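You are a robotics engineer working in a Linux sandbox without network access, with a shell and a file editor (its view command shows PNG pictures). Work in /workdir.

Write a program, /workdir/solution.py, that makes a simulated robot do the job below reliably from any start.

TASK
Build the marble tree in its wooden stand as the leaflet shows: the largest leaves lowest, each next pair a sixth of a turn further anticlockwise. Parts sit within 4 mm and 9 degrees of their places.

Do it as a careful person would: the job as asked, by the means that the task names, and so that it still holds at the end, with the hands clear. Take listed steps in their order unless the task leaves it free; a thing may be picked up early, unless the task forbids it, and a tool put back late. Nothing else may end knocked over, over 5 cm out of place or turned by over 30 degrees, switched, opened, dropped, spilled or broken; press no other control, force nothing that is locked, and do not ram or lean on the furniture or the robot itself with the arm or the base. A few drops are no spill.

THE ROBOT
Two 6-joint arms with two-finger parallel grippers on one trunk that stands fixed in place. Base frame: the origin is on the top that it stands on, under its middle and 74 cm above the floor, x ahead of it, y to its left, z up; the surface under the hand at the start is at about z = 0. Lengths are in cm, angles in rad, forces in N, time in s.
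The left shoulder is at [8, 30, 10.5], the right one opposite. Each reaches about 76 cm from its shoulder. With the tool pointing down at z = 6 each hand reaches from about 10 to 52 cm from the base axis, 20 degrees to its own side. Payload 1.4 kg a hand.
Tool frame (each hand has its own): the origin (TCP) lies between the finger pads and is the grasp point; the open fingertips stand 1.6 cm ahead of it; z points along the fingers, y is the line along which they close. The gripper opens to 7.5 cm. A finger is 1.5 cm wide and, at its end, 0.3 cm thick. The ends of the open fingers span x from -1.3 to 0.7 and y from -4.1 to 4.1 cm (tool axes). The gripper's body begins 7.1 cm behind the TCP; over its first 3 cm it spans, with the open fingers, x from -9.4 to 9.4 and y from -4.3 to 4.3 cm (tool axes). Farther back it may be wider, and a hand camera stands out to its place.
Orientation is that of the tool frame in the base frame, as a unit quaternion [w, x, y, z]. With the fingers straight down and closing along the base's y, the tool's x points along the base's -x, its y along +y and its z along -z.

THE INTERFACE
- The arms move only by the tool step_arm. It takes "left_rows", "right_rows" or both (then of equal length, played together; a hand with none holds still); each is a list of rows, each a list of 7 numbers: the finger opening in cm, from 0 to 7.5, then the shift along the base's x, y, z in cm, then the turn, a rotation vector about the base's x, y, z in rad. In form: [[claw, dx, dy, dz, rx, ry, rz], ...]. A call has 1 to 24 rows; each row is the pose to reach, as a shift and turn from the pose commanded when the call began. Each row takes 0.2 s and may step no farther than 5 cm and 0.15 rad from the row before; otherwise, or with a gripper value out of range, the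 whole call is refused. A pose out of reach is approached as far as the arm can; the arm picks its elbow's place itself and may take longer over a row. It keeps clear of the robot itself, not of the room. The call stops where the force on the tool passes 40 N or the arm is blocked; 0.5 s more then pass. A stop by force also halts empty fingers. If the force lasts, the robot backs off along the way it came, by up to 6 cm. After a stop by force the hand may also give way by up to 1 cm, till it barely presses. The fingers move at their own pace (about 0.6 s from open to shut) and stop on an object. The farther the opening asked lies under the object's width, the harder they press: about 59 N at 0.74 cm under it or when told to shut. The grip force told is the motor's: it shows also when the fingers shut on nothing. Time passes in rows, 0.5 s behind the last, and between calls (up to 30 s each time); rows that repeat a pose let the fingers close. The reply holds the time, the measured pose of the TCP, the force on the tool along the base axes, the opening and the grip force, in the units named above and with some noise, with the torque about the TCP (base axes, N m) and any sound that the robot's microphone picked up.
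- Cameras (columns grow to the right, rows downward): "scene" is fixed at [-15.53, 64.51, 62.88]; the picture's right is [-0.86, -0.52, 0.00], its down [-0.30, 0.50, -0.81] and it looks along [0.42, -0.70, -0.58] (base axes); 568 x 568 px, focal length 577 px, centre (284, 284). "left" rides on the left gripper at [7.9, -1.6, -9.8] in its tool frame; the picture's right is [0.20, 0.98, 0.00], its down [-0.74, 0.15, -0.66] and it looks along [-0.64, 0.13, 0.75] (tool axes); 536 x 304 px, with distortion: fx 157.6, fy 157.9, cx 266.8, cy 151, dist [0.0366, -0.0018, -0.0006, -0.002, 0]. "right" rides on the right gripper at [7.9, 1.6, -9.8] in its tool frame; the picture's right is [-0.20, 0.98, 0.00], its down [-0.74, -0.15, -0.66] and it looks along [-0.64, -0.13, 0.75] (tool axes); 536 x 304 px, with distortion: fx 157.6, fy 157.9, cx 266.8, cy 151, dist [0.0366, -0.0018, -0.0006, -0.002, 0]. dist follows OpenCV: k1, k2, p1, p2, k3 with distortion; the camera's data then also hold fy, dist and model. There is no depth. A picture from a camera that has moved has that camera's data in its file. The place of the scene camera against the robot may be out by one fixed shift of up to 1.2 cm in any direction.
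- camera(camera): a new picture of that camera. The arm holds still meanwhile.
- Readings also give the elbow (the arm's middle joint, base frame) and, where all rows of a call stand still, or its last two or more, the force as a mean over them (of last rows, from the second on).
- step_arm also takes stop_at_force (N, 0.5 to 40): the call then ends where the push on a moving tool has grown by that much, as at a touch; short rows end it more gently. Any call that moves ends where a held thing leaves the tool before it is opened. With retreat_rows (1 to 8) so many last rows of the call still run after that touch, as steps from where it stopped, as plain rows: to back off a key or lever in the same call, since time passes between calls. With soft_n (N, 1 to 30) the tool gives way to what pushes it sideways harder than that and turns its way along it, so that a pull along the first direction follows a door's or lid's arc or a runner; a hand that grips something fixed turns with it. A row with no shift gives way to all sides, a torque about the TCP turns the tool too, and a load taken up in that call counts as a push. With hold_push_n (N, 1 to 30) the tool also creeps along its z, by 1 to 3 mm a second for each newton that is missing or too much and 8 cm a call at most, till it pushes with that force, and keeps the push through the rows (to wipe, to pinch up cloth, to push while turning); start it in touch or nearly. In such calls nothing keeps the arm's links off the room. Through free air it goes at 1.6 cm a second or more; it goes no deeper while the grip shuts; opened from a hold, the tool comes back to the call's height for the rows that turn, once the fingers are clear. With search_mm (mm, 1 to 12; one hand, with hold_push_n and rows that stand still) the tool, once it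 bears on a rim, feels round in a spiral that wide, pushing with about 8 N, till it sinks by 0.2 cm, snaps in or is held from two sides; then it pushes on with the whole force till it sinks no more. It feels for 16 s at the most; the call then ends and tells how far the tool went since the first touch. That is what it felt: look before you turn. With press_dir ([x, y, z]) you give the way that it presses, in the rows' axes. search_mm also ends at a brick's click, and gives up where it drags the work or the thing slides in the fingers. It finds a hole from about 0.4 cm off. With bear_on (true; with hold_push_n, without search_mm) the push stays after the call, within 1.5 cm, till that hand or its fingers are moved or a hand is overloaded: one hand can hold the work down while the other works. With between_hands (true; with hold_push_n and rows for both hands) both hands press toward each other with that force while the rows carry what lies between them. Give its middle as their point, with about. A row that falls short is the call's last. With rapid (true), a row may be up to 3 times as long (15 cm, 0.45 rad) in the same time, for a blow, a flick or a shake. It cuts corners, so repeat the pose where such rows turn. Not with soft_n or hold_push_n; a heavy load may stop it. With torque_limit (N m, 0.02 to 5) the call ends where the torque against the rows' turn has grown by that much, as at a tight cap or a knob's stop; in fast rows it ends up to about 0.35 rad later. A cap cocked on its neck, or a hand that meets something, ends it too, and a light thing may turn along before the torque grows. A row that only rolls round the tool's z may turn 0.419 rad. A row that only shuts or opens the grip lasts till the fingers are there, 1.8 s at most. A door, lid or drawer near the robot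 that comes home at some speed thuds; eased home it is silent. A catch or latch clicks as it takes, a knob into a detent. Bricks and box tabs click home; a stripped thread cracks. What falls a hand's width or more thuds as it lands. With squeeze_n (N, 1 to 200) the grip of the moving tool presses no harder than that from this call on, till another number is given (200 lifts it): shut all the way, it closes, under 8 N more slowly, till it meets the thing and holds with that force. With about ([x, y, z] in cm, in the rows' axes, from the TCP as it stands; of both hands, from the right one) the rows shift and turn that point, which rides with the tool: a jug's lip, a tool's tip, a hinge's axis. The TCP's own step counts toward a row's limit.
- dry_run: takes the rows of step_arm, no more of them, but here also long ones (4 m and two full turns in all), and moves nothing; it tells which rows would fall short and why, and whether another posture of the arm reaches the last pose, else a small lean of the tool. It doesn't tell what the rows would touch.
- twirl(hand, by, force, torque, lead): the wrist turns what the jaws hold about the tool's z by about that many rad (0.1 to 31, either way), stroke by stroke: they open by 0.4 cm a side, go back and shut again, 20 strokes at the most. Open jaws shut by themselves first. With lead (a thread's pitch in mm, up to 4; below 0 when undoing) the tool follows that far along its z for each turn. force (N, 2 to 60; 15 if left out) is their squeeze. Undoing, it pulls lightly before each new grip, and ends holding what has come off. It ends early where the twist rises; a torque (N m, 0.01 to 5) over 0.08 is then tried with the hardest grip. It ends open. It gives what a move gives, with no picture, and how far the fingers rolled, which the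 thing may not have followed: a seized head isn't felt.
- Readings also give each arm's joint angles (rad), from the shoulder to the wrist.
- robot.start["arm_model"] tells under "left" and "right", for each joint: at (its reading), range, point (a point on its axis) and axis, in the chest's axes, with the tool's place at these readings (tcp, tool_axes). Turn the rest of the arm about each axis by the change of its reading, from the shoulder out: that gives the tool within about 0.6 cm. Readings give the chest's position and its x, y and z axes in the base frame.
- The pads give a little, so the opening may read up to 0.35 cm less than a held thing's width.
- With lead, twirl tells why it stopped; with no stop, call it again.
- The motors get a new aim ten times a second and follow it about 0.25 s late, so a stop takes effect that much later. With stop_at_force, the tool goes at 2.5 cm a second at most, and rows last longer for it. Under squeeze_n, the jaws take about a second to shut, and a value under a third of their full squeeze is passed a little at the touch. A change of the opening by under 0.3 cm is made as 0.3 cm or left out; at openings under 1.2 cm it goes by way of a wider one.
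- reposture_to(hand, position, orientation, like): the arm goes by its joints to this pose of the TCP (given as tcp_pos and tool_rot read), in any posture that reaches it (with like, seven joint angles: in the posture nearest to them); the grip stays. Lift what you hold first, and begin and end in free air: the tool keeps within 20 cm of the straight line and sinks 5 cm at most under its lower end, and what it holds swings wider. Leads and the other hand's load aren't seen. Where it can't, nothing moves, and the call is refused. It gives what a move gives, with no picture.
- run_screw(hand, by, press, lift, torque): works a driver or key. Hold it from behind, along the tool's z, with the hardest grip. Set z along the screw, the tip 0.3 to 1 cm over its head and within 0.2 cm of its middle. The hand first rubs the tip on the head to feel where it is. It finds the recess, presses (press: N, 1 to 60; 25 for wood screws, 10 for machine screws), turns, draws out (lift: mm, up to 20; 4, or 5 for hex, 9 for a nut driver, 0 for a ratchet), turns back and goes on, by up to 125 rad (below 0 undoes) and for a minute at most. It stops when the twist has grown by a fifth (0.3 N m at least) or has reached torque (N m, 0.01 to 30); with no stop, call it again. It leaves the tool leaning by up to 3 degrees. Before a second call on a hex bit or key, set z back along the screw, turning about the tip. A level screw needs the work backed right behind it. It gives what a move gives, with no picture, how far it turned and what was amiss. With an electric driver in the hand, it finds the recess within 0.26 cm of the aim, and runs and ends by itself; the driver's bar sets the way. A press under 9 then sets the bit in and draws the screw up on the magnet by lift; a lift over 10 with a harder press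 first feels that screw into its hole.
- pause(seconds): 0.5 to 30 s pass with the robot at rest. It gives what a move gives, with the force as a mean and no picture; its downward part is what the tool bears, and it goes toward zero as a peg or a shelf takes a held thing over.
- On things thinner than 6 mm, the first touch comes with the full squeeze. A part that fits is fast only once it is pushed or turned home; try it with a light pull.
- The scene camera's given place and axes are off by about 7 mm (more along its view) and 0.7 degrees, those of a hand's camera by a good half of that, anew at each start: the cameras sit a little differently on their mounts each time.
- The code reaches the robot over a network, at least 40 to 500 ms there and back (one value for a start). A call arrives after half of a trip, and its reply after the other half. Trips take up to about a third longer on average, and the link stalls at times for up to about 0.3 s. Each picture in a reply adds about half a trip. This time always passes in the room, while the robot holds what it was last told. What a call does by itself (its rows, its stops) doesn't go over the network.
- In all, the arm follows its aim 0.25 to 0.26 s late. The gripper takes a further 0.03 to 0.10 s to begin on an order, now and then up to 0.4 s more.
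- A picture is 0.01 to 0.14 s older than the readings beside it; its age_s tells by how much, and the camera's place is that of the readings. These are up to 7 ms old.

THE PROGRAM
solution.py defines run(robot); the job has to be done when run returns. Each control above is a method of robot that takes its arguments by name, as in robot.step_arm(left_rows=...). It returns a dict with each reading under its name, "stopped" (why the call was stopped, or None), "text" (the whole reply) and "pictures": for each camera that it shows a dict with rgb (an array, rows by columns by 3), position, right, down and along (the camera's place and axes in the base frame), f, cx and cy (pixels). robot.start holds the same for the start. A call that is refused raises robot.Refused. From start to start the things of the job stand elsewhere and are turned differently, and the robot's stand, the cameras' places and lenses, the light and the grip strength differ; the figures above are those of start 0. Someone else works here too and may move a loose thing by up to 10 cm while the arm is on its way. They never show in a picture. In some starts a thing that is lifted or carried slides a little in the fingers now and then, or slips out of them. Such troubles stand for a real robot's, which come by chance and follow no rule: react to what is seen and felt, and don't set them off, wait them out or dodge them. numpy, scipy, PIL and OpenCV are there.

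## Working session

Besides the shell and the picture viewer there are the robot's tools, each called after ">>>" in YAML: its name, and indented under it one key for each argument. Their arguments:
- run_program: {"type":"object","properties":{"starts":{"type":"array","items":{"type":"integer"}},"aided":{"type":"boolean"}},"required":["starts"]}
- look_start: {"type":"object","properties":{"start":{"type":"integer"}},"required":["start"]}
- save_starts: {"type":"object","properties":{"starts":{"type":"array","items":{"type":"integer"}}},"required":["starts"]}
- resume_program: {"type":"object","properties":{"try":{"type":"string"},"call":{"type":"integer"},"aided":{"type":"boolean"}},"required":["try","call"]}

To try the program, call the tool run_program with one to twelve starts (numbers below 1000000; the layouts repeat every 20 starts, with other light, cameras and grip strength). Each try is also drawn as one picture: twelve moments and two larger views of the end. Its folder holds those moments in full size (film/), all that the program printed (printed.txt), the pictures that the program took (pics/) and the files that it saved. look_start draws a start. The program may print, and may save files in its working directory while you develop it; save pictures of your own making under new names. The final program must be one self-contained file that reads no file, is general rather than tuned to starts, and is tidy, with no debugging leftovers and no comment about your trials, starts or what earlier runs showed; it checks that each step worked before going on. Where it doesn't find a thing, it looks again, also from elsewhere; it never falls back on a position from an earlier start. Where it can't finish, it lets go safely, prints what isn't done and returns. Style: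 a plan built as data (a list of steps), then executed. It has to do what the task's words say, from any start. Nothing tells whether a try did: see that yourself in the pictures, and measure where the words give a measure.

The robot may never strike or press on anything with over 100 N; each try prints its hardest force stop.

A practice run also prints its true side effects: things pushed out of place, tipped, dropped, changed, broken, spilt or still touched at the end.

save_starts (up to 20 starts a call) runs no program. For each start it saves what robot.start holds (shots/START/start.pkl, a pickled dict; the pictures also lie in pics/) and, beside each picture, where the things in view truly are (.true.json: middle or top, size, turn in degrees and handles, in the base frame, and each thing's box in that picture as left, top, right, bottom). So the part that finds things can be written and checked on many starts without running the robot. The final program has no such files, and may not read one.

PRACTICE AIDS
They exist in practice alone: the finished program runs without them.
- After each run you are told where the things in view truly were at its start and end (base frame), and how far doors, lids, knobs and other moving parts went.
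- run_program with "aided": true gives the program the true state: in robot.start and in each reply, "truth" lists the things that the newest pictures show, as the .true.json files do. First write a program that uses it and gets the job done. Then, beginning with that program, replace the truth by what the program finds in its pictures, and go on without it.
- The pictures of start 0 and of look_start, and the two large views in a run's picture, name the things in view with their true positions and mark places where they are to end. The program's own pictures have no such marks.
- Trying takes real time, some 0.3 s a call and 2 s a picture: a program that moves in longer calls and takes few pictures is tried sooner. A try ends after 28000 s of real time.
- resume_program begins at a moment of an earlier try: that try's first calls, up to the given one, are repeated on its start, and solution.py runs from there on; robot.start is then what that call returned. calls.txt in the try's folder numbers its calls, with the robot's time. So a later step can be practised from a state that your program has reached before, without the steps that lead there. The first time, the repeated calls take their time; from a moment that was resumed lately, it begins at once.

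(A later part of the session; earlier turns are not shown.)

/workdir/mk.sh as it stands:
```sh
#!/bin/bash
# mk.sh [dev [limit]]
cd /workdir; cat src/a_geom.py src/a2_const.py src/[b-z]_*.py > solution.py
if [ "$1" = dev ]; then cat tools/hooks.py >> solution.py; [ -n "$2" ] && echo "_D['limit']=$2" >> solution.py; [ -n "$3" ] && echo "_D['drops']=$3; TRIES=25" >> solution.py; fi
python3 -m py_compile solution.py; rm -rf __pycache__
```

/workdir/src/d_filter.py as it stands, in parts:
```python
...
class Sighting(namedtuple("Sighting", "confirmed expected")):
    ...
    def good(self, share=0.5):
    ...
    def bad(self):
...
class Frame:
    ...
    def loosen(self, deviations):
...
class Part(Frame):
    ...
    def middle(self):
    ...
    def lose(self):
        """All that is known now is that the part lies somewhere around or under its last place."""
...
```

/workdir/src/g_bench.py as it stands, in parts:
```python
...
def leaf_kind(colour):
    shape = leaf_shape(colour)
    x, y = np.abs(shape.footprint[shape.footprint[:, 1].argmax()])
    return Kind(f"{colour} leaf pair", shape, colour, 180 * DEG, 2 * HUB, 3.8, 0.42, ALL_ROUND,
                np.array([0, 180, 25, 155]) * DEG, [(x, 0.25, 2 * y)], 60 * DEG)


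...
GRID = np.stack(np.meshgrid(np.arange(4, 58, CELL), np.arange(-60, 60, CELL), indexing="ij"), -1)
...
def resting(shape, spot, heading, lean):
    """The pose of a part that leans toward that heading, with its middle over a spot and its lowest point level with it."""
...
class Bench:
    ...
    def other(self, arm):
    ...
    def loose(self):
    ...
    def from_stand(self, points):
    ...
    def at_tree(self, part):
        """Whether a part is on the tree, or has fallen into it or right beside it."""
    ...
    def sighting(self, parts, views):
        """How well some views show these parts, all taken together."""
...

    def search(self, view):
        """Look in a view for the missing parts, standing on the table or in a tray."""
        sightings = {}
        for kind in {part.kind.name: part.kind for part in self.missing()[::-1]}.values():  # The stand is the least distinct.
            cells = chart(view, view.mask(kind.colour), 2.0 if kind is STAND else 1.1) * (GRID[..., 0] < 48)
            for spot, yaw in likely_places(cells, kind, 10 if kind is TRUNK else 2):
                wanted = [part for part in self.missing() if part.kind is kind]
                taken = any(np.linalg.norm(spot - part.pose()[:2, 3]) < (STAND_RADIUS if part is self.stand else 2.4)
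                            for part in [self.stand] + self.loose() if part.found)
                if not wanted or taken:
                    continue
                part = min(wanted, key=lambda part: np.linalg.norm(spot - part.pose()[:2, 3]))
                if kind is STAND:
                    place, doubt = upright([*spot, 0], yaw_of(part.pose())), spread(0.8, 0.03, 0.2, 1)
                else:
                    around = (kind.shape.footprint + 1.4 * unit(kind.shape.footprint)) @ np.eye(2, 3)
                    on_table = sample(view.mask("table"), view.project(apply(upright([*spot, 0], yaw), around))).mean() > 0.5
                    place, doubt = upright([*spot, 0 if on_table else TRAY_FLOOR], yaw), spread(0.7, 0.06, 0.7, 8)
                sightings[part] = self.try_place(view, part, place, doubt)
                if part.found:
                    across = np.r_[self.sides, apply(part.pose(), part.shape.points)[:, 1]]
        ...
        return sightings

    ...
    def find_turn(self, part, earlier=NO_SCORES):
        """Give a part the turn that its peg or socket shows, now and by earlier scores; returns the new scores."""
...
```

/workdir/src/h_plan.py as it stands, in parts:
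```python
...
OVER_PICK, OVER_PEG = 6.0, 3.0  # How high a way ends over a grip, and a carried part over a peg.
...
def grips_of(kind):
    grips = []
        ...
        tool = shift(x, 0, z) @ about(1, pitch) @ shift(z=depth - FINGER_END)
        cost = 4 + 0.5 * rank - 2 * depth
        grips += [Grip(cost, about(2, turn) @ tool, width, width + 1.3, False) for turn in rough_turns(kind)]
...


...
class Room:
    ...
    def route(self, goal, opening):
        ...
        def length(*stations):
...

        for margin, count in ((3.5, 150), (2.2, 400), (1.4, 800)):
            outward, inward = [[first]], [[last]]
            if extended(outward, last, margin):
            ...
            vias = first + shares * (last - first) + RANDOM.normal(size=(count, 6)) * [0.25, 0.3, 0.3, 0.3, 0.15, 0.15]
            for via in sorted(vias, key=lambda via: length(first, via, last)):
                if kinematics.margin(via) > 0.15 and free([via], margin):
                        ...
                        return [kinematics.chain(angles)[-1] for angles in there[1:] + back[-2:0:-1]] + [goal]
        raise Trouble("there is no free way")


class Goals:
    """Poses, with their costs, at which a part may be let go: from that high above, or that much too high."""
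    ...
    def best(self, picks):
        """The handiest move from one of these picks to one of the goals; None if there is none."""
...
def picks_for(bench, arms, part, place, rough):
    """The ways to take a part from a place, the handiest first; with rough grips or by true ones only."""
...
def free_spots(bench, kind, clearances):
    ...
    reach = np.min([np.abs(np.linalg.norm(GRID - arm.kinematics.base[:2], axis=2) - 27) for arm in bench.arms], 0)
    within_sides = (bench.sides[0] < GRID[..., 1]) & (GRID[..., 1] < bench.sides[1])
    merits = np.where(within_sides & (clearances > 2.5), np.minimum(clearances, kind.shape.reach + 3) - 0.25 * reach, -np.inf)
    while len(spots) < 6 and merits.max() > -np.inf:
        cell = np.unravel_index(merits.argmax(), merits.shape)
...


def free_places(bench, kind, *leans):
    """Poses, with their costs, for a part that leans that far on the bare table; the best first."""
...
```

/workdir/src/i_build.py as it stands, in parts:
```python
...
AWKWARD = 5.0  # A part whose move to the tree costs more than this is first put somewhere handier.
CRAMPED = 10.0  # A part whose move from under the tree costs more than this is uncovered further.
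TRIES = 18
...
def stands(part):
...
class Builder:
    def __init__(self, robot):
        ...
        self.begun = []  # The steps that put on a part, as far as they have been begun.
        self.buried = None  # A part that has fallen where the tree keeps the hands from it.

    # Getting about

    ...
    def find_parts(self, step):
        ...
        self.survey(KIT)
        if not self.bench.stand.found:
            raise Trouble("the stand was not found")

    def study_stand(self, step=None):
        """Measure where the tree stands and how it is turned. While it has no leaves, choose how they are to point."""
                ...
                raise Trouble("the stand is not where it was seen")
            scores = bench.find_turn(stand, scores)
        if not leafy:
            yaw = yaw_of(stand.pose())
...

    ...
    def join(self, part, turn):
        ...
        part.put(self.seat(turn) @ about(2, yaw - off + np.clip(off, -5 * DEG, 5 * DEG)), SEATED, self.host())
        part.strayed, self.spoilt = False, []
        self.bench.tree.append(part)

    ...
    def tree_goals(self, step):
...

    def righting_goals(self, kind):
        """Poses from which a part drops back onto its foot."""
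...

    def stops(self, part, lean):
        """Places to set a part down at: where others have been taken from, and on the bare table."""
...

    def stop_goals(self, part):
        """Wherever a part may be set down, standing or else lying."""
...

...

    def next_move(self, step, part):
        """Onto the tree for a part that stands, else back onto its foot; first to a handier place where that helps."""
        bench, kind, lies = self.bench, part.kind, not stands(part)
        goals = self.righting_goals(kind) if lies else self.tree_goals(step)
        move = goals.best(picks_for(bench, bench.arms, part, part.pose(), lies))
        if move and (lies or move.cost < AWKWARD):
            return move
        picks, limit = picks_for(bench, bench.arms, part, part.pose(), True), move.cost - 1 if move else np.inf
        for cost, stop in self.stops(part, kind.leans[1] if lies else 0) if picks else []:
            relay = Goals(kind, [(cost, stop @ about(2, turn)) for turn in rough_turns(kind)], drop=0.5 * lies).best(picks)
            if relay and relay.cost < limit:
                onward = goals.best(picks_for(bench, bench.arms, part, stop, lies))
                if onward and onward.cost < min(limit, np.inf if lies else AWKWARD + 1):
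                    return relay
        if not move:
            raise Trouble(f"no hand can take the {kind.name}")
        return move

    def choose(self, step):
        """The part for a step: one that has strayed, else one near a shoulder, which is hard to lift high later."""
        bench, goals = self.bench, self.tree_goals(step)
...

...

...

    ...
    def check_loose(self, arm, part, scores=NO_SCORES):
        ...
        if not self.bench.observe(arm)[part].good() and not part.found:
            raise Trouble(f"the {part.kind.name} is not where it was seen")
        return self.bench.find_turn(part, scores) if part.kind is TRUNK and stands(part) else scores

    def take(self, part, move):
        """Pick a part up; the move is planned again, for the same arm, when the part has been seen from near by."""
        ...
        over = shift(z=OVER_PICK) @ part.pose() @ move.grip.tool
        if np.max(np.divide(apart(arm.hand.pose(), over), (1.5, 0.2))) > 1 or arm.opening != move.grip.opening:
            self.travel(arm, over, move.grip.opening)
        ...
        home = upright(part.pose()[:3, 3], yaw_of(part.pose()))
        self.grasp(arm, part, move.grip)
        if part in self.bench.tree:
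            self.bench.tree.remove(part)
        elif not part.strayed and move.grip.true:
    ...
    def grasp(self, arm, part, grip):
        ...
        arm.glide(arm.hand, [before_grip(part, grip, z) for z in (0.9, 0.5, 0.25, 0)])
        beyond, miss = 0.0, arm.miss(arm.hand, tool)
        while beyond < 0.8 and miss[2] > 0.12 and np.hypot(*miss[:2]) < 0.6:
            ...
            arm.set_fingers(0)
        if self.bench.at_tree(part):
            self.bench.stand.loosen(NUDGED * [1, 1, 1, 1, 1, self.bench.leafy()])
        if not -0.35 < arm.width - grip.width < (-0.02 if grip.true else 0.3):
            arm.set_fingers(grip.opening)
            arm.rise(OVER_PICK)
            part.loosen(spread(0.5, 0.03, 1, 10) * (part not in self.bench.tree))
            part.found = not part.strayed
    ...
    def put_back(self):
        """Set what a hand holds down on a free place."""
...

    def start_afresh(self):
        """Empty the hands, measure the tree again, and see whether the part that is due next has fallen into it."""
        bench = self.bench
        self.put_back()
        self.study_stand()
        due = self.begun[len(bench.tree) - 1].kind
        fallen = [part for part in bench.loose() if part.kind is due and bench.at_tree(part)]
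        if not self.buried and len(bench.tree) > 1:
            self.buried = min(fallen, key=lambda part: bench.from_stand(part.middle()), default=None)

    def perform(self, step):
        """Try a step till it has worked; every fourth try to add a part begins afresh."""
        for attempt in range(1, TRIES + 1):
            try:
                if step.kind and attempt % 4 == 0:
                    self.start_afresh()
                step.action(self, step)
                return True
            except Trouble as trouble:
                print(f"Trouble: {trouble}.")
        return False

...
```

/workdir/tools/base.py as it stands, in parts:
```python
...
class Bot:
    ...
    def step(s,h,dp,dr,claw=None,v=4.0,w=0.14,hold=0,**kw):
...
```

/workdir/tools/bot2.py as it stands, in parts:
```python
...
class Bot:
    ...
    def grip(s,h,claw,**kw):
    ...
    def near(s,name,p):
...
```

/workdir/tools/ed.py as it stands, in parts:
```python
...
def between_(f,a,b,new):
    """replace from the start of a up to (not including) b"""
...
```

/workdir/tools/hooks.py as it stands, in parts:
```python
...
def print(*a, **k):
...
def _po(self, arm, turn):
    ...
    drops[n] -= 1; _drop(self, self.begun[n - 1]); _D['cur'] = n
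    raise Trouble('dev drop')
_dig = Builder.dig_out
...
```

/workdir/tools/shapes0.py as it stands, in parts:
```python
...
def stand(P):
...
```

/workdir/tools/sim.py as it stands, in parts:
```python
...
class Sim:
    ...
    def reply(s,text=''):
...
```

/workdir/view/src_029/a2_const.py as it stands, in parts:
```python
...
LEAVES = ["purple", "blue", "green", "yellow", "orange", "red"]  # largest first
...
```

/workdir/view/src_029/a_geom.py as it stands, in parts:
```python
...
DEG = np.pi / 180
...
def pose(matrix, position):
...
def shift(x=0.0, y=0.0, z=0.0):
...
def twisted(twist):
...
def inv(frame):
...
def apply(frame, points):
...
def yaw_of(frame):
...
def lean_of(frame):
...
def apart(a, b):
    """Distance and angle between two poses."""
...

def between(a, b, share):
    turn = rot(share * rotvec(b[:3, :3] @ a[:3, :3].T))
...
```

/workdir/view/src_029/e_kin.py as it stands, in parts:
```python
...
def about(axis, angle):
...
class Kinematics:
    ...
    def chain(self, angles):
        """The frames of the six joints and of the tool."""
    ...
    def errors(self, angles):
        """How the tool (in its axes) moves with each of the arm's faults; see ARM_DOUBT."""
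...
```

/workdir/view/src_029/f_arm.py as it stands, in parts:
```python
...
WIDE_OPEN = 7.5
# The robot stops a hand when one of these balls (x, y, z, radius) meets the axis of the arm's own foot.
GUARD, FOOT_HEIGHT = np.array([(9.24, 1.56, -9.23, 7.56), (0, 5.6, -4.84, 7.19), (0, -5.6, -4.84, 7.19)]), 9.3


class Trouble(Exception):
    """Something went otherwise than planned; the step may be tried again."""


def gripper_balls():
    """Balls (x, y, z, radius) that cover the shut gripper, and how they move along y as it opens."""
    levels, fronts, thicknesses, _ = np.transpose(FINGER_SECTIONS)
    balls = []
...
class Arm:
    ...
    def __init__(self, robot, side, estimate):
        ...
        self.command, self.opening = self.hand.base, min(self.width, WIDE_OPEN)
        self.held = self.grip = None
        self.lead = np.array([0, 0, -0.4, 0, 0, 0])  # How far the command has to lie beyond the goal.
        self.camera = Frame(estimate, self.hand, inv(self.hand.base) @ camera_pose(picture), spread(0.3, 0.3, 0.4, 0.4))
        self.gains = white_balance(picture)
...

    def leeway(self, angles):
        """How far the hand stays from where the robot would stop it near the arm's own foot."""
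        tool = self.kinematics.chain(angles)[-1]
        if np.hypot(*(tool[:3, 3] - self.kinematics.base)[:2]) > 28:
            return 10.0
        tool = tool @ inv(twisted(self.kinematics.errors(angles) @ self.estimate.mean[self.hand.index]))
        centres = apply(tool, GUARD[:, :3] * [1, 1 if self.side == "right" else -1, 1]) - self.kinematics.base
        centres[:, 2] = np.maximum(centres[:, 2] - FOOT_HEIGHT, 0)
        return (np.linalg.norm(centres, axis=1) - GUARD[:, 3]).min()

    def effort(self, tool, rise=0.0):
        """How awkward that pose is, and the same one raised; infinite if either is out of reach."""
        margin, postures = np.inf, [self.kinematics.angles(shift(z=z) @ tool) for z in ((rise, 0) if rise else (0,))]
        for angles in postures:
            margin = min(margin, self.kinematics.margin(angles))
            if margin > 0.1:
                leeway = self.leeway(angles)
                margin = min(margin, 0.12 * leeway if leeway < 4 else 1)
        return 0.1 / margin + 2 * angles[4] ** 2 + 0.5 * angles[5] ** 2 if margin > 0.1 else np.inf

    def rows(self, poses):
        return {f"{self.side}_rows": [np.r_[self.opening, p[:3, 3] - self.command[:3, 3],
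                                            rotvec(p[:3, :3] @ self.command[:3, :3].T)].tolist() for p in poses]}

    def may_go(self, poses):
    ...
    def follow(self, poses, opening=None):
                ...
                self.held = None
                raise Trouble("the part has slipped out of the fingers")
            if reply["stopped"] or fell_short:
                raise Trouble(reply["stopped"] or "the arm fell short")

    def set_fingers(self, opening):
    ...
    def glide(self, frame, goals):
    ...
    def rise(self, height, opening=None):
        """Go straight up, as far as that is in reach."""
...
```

```bash
cd /workdir; cp -r src view/src_031; tools/edit.sh <<'E'
# guard at the body, shunned poses, slips
sub('f_arm.py', '''# The robot stops a hand when one of these balls (x, y, z, radius) meets the axis of the arm's own foot.
GUARD, FOOT_HEIGHT = np.array([(9.24, 1.56, -9.23, 7.56), (0, 5.6, -4.84, 7.19), (0, -5.6, -4.84, 7.19)]), 9.3
''', '''# The robot stops a hand when one of these balls (x, y, z, radius) meets the axis of the arm's own foot, or its body.
GUARD = np.array([(9.24, 1.56, -9.23, 7.56), (0, 5.6, -4.84, 7.19), (0, -5.6, -4.84, 7.19)])
FOOT_HEIGHT, BODY_RADIUS = 9.3, 5.3
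''')
sub('f_arm.py', '''    """Something went otherwise than planned; the step may be tried again."""
''', '''    """Something went otherwise than planned; the step may be tried again."""


class Slip(Trouble):
    """A part has left the fingers."""
''')
sub('f_arm.py', '''        self.held = self.grip = None
''', '''        self.held = self.grip = None
        self.shunned = []  # Poses that have not worked out for the part in work.
''')
between_('f_arm.py', '    def leeway(self', '    def rows(self', '''    def leeway(self, angles):
        """How far the hand stays from where the robot would stop it near the arm's own foot or the body."""
        tool, foot = self.kinematics.chain(angles)[-1], self.kinematics.base
        if min(np.hypot(*(tool[:3, 3] - foot)[:2]), np.hypot(*tool[:2, 3])) > 28:
            return 10.0
        tool = tool @ inv(twisted(self.kinematics.errors(angles) @ self.estimate.mean[self.hand.index]))
        x, y, z = apply(tool, GUARD[:, :3] * [1, 1 if self.side == "right" else -1, 1]).T
        from_foot = np.linalg.norm([x - foot[0], y - foot[1], np.maximum(z - FOOT_HEIGHT, 0)], axis=0)
        return (np.minimum(from_foot, np.hypot(x, y) - BODY_RADIUS) - GUARD[:, 3]).min()

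    def effort(self, tool, rise=0.0):
        """How awkward that pose is, and the same one raised; infinite if either is out of reach."""
        margin, tools = np.inf, [shift(z=z) @ tool for z in ((rise, 0) if rise else (0,))]
        for angles in map(self.kinematics.angles, tools):
            margin = min(margin, self.kinematics.margin(angles))
            if margin > 0.1:
                leeway = self.leeway(angles)
                margin = min(margin, 0.12 * leeway if leeway < 4 else 1)
            if margin <= 0.1:
                return np.inf
        failures = sum(near(a, b, 2.5, 15 * DEG) for a, b in product(tools, self.shunned))
        return 0.1 / margin + 2 * angles[4] ** 2 + 0.5 * angles[5] ** 2 + 3 * failures

''')
sub('f_arm.py', '''                raise Trouble("the part has slipped out of the fingers")
            if reply["stopped"] or fell_short:
''', '''                raise Slip("the part has slipped out of the fingers")
            if reply["stopped"] or fell_short:
                self.shunned.append(poses[-1])
''')
sub('a_geom.py', '''def between(a, b, share):''', '''def near(a, b, distance, angle):
    return (np.array(apart(a, b)) < (distance, angle)).all()


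def between(a, b, share):''')
sub('i_build.py', '''if np.max(np.divide(apart(arm.hand.pose(), over), (1.5, 0.2))) > 1 or arm.opening''', '''if not near(arm.hand.pose(), over, 1.5, 0.2) or arm.opening''')
# route
sub('h_plan.py', '''        for margin, count in ((3.5, 150), (2.2, 400), (1.4, 800)):
''', '''        raised = [kinematics.angles(shift(z=z) @ end) for (end, _), z in product(ends, (4, 8, 13))]
        raised = [angles for angles in raised if angles is not None]
        for margin, count in ((3.5, 150), (2.2, 400), (1.4, 800)):
''')
sub('h_plan.py', '''sorted(vias, key=lambda via: length(first, via, last))''', '''sorted([*raised, *vias], key=lambda via: length(first, via, last))''')
sub('h_plan.py', '''        raise Trouble("there is no free way")''', '''        arm.shunned.append(goal)
        raise Trouble("there is no free way")''')
sub('h_plan.py', 'cost = 4 + 0.5 * rank - 2 * depth', 'cost = 4 + 3 * rank - 2 * depth')
sub('h_plan.py', '''    within_sides = (bench.sides[0] < GRID[..., 1]) & (GRID[..., 1] < bench.sides[1])
    merits = np.where(within_sides & (clearances > 2.5), np.minimum(clearances, kind.shape.reach + 3) - 0.25 * reach, -np.inf)
''', '''    usable = (GRID[..., 0] > 13) & (bench.sides[0] < GRID[..., 1]) & (GRID[..., 1] < bench.sides[1]) & (clearances > 2.5)
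    merits = np.where(usable, np.minimum(clearances, kind.shape.reach + 3) - 0.25 * reach, -np.inf)
''')
sub('g_bench.py', '[(x, 0.25, 2 * y)], 60 * DEG)', '[(x, 0.25, 2 * y)], 75 * DEG)')
sub('g_bench.py', '''    def search(self, view):''', '''    def check_top(self):
        """Notice if the latest views show the tree without its top part."""
        *rest, top = self.tree
        if rest and self.sighting([top], self.views).bad() and self.sighting(rest, self.views).good():
            self.tree.pop().lose()
            raise Trouble(f"the {top.kind.name} has come off the tree")

    def search(self, view):''')
# builder
sub('i_build.py', '''        self.buried = None  # A part that has fallen where the tree keeps the hands from it.
''', '''        self.buried = None  # A part that has fallen where the tree keeps the hands from it.
        self.setbacks = 0  # Troubles since a part was last taken or lost.
''')
sub('i_build.py', '''            scores = bench.find_turn(stand, scores)
''', '''            bench.check_top()
            scores = bench.find_turn(stand, scores)
''')
sub('i_build.py', '''        part.strayed, self.spoilt = False, []
''', '''        part.strayed, self.spoilt, self.setbacks = False, [], 0
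        for arm in self.bench.arms:
            arm.shunned.clear()
''')
between_('i_build.py', '    def righting_goals(self', '    def stop_goals(self', '''    def stops(self, part, *leans):
        """Poses at these leans to set a part down in: where others have been taken from, and on the bare table."""
        shape, leaf = part.shape, part.colour in LEAVES
        others = [other for other in self.bench.parts if other.in_the_way and other is not part]
        points = cKDTree(np.vstack([apply(other.pose(), other.shape.points) for other in others])[:, :2])
        places = free_places(self.bench, part.kind, *leans)
        for (home, kind), lean in product(self.homes, leans):
            if kind.shape.reach > shape.reach - 1 and (kind.colour in LEAVES or not leaf):
                for heading in rough_turns(part.kind)[::1 if leaf else 2] if lean else [0.0]:
                    place = resting(shape, home[:3, 3], yaw_of(home) + heading, lean)
                    if points.query(apply(place, shape.points)[:, :2])[0].min() > (2 if lean else 0.8):
                        places.append((2.0 if lean else 0.0, place))
        return sorted(places, key=lambda option: option[0])

    def righting_goals(self, part):
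        """Poses from which a part drops back onto its foot."""
        kind = part.kind
        places = self.stops(part, *kind.tipping * np.array([0.4, 0.7, 0.85, 1]))
        options = [(cost + 2 * (lean_of(place) / kind.tipping) ** 4, place @ about(2, turn))
                   for turn in rough_turns(kind) for cost, place in places]
        return Goals(kind, options, drop=5.0 if kind.colour in LEAVES else 0.6)

''')
between_('i_build.py', '    def next_move(self', '    def choose(self', '''    def next_move(self, step, part):
        """Onto the tree for a part that stands, else back onto its foot; first to a handier place where that helps."""
        bench, kind, lies = self.bench, part.kind, not stands(part)
        goals, enough = (self.righting_goals(part), CRAMPED) if lies else (self.tree_goals(step), AWKWARD)
        move = goals.best(picks_for(bench, bench.arms, part, part.pose(), lies))
        if move and move.cost < enough:
            return move
        picks, limit, relays = picks_for(bench, bench.arms, part, part.pose(), True), move.cost - 1 if move else np.inf, []
        for cost, stop in self.stops(part, kind.leans[1] if lies else 0) if picks else []:
            relay = Goals(kind, [(cost, stop @ about(2, turn)) for turn in rough_turns(kind)], drop=0.5 * lies).best(picks)
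            onward = relay and relay.cost < limit and goals.best(picks_for(bench, bench.arms, part, stop, lies))
            if onward:
                if onward.cost < min(limit, enough + 1):
                    return relay
                relays.append((onward.cost, relay))
        if not move and not relays:
            raise Trouble(f"no hand can take the {kind.name}")
        return move or min(relays, key=lambda pair: pair[0])[1]

''')
sub('i_build.py', '''            raise Trouble(f"the {part.kind.name} is not where it was seen")
        return self.bench.find_turn''', '''            raise Trouble(f"the {part.kind.name} is not where it was seen")
        if part in self.bench.tree:
            self.bench.check_top()
        return self.bench.find_turn''')
sub('i_build.py', '''        self.grasp(arm, part, move.grip)
''', '''        self.grasp(arm, part, move.grip)
        self.setbacks = 0
''')
between_('i_build.py', '        beyond, miss = 0.0, arm.miss', '        if self.bench.at_tree(part):', '''        beyond, last, miss = 0.0, np.inf, arm.miss(arm.hand, tool)
        while beyond < 0.8 and 0.12 < miss[2] < last - 0.08:  # Friction gives way; something under a finger does not.
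            beyond, last = beyond + min(miss[2], 0.35), miss[2]
            arm.glide(arm.hand, [shift(z=-beyond) @ tool])
            miss = arm.miss(arm.hand, tool)
        if miss[2] < 0.5 and np.hypot(*miss[:2]) < 0.6:
            arm.set_fingers(0)
''')
sub('i_build.py', '''            arm.set_fingers(grip.opening)
            arm.rise(OVER_PICK)
            part.loosen(''', '''            arm.shunned.append(tool)
            arm.set_fingers(grip.opening)
            arm.rise(OVER_PICK)
            part.loosen(''')
sub('i_build.py', '''        if not self.bench.stand.found:
            self.start_afresh()
''', '''        if not self.bench.stand.found or self.setbacks % 4 == 3:
            self.start_afresh()
''')
between_('i_build.py', '    def start_afresh(self', '\n\nPLAN = ', '''    def start_afresh(self):
        """See whether the part that is due next has fallen into the tree, empty the hands, and measure the tree again."""
        bench = self.bench
        due = self.begun[len(bench.tree) - 1].kind
        fallen = [part for part in bench.loose() if part.kind is due and bench.at_tree(part)]
        if not self.buried and len(bench.tree) > 1 and self.setbacks > 2:
            self.buried = min(fallen, key=lambda part: bench.from_stand(part.middle()), default=None)
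        self.put_back()
        self.study_stand()

    def perform(self, step):
        """Try a step till it has worked; tells whether it has."""
        for _ in range(TRIES):
            try:
                step.action(self, step)
                return True
            except Trouble as trouble:
                print(f"Trouble: {trouble}.")
                self.setbacks = 0 if isinstance(trouble, Slip) else self.setbacks + 1
        return False
''')
sub('/workdir/tools/hooks.py', "raise Trouble('dev drop')", "raise Slip('dev drop')")
E
./mk.sh; export OMP_NUM_THREADS=1 OPENBLAS_NUM_THREADS=1; cat tools/sim.py; for k in leaf trunk; do timeout 280 python3 tools/t15.py $k table 30 | tail -8; done
```

```text
# kinematic stand-in with oracle vision: tests flow and planning only.  sim.py [layouts]
from dev import *
import p1,traceback,os
class Sim:
    Refused=RuntimeError; trace=False; picks=0
    def __init__(s,k):
        s.start=pickle.load(open(f'shots/{k}/start.pkl','rb')); s.things=[]; s.n=0; s.rows=0; s.worst=(9,); s.hook=None
        for t in p1.truth(k):
            kd=kind_of(t['name']); K={'trunk':TRUNK,'stand':STAND,'bud':BUD}.get(kd) or LEAF[kd]
            if not any(q['kind'] is K and np.hypot(*(q['pose'][:2,3]-t['centre'][:2]))<1 for q in s.things):
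                s.things.append(dict(kind=K,pose=upright([*t['centre'][:2],t['foot_top_z'][0]],t['yaw']*DEG),arm=None))
        if k==16 and len(s.things)<14: s.things.append(dict(kind=LEAF['blue'],pose=upright([16.9,42.6,0],82*DEG),arm=None))
        s.bare=np.ones(GRID.shape[:2]); s.bare[(GRID[...,0]>44)&(GRID[...,1]<0)]=-1
        for a in s.start['arm_model'].values(): s.bare[np.linalg.norm(GRID-[8,np.sign(a['point'][0][1])*30],axis=2)<9]=-1
        s.bare[np.linalg.norm(GRID-[3,0],axis=2)<9]=-1; s.bare[GRID[...,1]<-45]=-1
        for names,pad in ((LEAVES,1.5),(['brown','pink'],2.5)):
            P=np.vstack([apply(q['pose'],q['kind'].shape.points) for q in s.things if q['kind'].colour in names and q['pose'][2,3]>.2])
            m=np.zeros(s.bare.shape,np.uint8); c,z,an=cv2.minAreaRect(np.fliplr(cells_of(P)).copy()); cv2.fillConvexPoly(m,cv2.boxPoints((c,(z[0]+8*pad,z[1]+8*pad),an)).astype(np.int32),1); s.bare[m>0]=-1
        s.cmd={h:toolpose(s.start,h) for h in ('left','right')}; s.w={h:7.5 for h in s.cmd}
        s.kin={h:Kinematics(s.start['arm_model'][h],np.array(s.start['chest position'])) for h in s.cmd}
        s.tool={h:s.cmd[h].copy() for h in s.cmd}
    def reply(s,text=''):
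        r=dict(stopped=None,text=text,time=s.rows*.2+s.n*.7)
        for h,t in s.tool.items():
            K=s.kin[h]; j=np.zeros(7); j[K.JOINTS]=K.angles(t)*K.signs+K.MIDDLES
            r.update({h+'_joint angles':j,h+'_tool_rot':np.roll(Rotation.from_matrix(t[:3,:3]).as_quat(),1),h+'_tcp_pos':t[:3,3],h+'_grip_width':s.w[h],h+'_force':[0,0,0]})
        return r
    def dry_run(s,**k): return dict(text='every row is in reach')
    def step_arm(s,**k):
        s.n+=1; (key,rows),=[x for x in k.items() if x[0].endswith('rows')]; h=key[:-5]; c=s.cmd[h]; text=''; last=np.zeros(7); assert 1<=len(rows)<=24
        for r in np.array(rows):
            assert np.linalg.norm(r[1:4]-last[1:4])<=5 and apart(twisted(r[1:]),twisted(last[1:]))[1]<=.15 and 0<=r[0]<=7.5; last=r; s.rows+=1
            p=pose(rot(r[4:])@c[:3,:3],c[:3,3]+r[1:4]); a=s.kin[h].angles(shift(z=.4)@p)
            if a is None or min((a-s.kin[h].low).min(),(s.kin[h].high-a).min())<0: text='out of reach'; continue
            s.cmd[h]=p; s.tool[h]=t=shift(z=.4)@p; held=[q for q in s.things if q['arm']==h]
            for q in held: q['pose']=t@q['rel']
            if r[0]==0 and not held:
                s.w[h]=0
                for q in s.things[::-1]:
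                    l=apply(inv(t)@q['pose'],q['kind'].shape.points); l=l[(l[:,2]<1.6)&(l[:,2]>-1)&(l[:,0]<.7)&(l[:,0]>-1.5)&(abs(l[:,1])<2)]
                    if len(l)>5 and q['kind'] is not STAND and not s.w[h]: S_=setattr(s,'picks',s.picks+1); q.update(arm=h,rel=inv(t)@q['pose']); s.w[h]=s.B.want-.1
            elif r[0]>0:
                s.w[h]=r[0]
                for q in held:
                    q['arm']=None
                    if .1<lean_of(q['pose'])<q['kind'].tipping+.1: q['pose']=upright([*q['pose'][:2,3],0],yaw_of(q['pose']))
        if s.hook: s.hook(s,h)
        return s.reply(text)
def oracle(self,*arms):
    S=self.arms[0].robot; out={p:Sighting(0,0) for p in self.parts}; self.views=[0,0]; self.bare=S.bare
    if S.trace: _p(' look',[(a.side,a.hand.pose()[:3,3].round(),(a.angles/DEG).round()) for a in arms])
    def seen(P):
        for a in arms:
            l=apply(inv(a.camera.pose()),P[:3,3])
            if l[2]>0 and abs(l[0])<1.5*l[2] and abs(l[1])<.9*l[2] and np.linalg.norm(l)<42: return True
    used=[]
    for p in sorted(self.parts,key=lambda p:not p.found):
        c=[i for i,q in enumerate(S.things) if q['kind'] is p.kind and i not in used]
        i=min(c,key=lambda i:apart(S.things[i]['pose'],p.pose())[0],default=None)
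        if p.found:
            if i is not None and apart(S.things[i]['pose'],p.pose())[0]<1.5:
                used.append(i)
                if seen(p.pose()): out[p]=Sighting(100,100)
            elif seen(p.pose()):
                out[p]=Sighting(0,100)
                if p in self.loose(): p.found=False
        else:
            c=[i for i in c if seen(S.things[i]['pose'])]
            if c: used.append(c[0]); p.put(S.things[c[0]]['pose'],spread(.1,.1,1,1)); p.found=p.in_the_way=True; y=np.r_[self.sides,apply(p.pose(),p.shape.points)[:,1]]; self.sides=np.array([y.min(),y.max()]); out[p]=Sighting(100,100)
    return out
def recog(self,view,part):
    S=self.arms[0].robot; c=[q for q in S.things if q['kind'] is part.kind and not any(o.found and o is not part and o.kind is part.kind and apart(o.pose(),q['pose'])[0]<1.5 for o in self.parts)]
    return c[0]['pose'].copy() if c else None
def tp(self,view,part,place,doubt): part.put(place,spread(.1,.1,1,1)); part.found=part.in_the_way=True
Bench.recognise=recog; Bench.try_place=tp
Bench.observe=oracle; Estimate.discount=lambda *a:0; Bench.sighting=lambda *a:Sighting(100,100); Bench.find_turn=lambda s,p,e=0:0; Estimate.fit=lambda *a,**k:{}
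_take,_grasp=Builder.take,Builder.grasp
def _tl(t): return f"(tilt {np.arcsin(t[2,0])/-DEG:.0f} side {np.arcsin(t[2,1])/DEG:.0f} head {np.arctan2(-t[0,1], t[1,1])/DEG:.0f})"
def _t(self,p,m):
    if os.environ.get('V') and (os.environ['V']=='2' or not m.goals.on_tree or m.cost>4): _p(f"  {p.kind.name[:6]} {m.arm.side} cost {m.cost:.2f} {'true' if m.grip.true else 'rough'} w{m.grip.width:.1f} at {p.pose()[:3,3]} lean {lean_of(p.pose())/DEG:.0f} {_tl(p.pose() @ m.grip.tool)} to {m.goal[:3,3]} lean {lean_of(m.goal)/DEG:.0f} {_tl(m.goal @ m.grip.tool)} cpu {time.process_time():.0f}",flush=True)
    return _take(self,p,m)
def _g(self,arm,part,grip): arm.robot.B=self; self.want=grip.width; return _grasp(self,arm,part,grip)
Builder.take,Builder.grasp=_t,_g
def go(k,hook=None,steps=None):
    S=Sim(k); S.hook=hook; t=time.time(); log=[]
    globals()['print']=_p
    import dev; dev.print=lambda *a:log.append(f'[{S.n}]'+' '.join(map(str,a)))
    try: dev.run(S)
    except Exception: log.append(traceback.format_exc()[-900:])
    _p(k,'picks',S.picks,f'calls {S.n} rows {S.rows} cpu {time.time()-t:.0f}',' '.join(dict((x.split(']',1)[-1],x[:70] if 'Trace' not in x else x) for x in log).values())[:900],flush=True); return S
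_p=print
if __name__=='__main__':
    for k in list(map(int,sys.argv[1:])) or range(20): go(k)
11 L2 s1 r43.9 lean180 at[14. 34.] FAIL 0s
1 of 30 fail; moves 1.6

0 of 30 fail; moves 2.066666666666667
```

```bash
cd /workdir; export OMP_NUM_THREADS=1 OPENBLAS_NUM_THREADS=1; (V=1 timeout 500 python3 tools/sim.py 0 2 4 6 8 10 12 14 16 18 > view/s_a.txt 2>&1 &) ; V=1 timeout 500 python3 tools/sim.py 1 3 5 7 9 11 13 15 19 > view/s_b.txt 2>&1; sleep 20; cat view/s_a.txt view/s_b.txt | cut -c1-190
```

```text
0 picks 13 calls 210 rows 1624 cpu 38 [210]Done: the marble tree is built.
2 picks 13 calls 209 rows 1621 cpu 41 [209]Done: the marble tree is built.
4 picks 13 calls 210 rows 1610 cpu 38 [210]Done: the marble tree is built.
6 picks 13 calls 208 rows 1610 cpu 38 [208]Done: the marble tree is built.
8 picks 13 calls 207 rows 1574 cpu 37 [207]Done: the marble tree is built.
  blue l left cost 2.91 true w2.8 at [17.8 27.5  0.4] lean 0 (tilt 0 side 0 head -70) to [25.7 14.8  0.4] lean 0 (tilt 0 side 0 head -77) cpu 202
10 picks 14 calls 243 rows 2025 cpu 49 [181]Trying another viewpoint: there is no free way. [243]Done: the marble tree is built.
12 picks 13 calls 211 rows 1596 cpu 32 [211]Done: the marble tree is built.
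  blue l left cost 7.32 true w2.8 at [16.6 31.7  0. ] lean 0 (tilt -24 side 0 head 26) to [31.8 14.5  0.4] lean 0 (tilt -24 side 0 head -152) cpu 281
14 picks 14 calls 235 rows 1847 cpu 39 [235]Done: the marble tree is built.
16 picks 13 calls 226 rows 1754 cpu 39 [226]Done: the marble tree is built.
1 picks 13 calls 208 rows 1596 cpu 38 [208]Done: the marble tree is built.
3 picks 13 calls 207 rows 1635 cpu 39 [207]Done: the marble tree is built.
  trunk  right cost 3.35 true w1.2 at [ 16.6 -34.3   0.4] lean 0 (tilt -16 side 0 head 19) to [ 18.1 -40.3   0.4] lean 0 (tilt -16 side 0 head -15) cpu 118
5 picks 14 calls 237 rows 1819 cpu 51 [106]Trying another viewpoint: there is no free way. [237]Done: the marble tree is built.
7 picks 13 calls 207 rows 1610 cpu 40 [207]Done: the marble tree is built.
9 picks 13 calls 207 rows 1584 cpu 38 [207]Done: the marble tree is built.
11 picks 13 calls 209 rows 1622 cpu 37 [209]Done: the marble tree is built.
13 picks 13 calls 208 rows 1643 cpu 38 [208]Done: the marble tree is built.
15 picks 13 calls 209 rows 1581 cpu 35 [209]Done: the marble tree is built.
19 picks 13 calls 208 rows 1645 cpu 28 [208]Done: the marble tree is built.
```

```bash
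cd /workdir; ./mk.sh dev; cp -r src view/src_032; export OMP_NUM_THREADS=1 OPENBLAS_NUM_THREADS=1; head -12 tools/dev.py; (for k in leaf trunk bud; do timeout 1200 python3 tools/t16.py $k 14 > view/t16_$k.txt 2>&1; done &) ; sleep 2
```

```text
import sys,pickle,json,glob,time
sys.path.insert(0,'/workdir/tools')
from sheet import sheet
for _f in sorted(glob.glob('/workdir/src/[a-z]*.py'),key=lambda f:f.replace('a_geom','a0')): exec(compile(open(_f).read(),_f,'exec'))
np.set_printoptions(precision=2,suppress=True,linewidth=200)
def told(p): return pose(Rotation.from_matrix(np.array([p['right'],p['down'],p['along']]).T).as_matrix(),p['position'])
def kind_of(n): return {'trunk piece':'trunk','tree stand':'stand','pink bud':'bud'}.get(n,n.split()[0] if 'pair' in n else None)
def shapes(): return dict(trunk=trunk_shape(),stand=stand_shape(),bud=bud_shape(),**{c:leaf_shape(c) for c in LEAVES})
CO=dict(trunk='brown',stand='brown',bud='pink',**{c:c for c in LEAVES})
def draw(v,outs,c=None,half=(268,152),z=2,reach=2):
    x0,y0=(0,0) if c is None else (int(c[0]-half[0]),int(c[1]-half[1]))
    M=np.array([[z,0,-x0*z],[0,z,-y0*z]],float)
```

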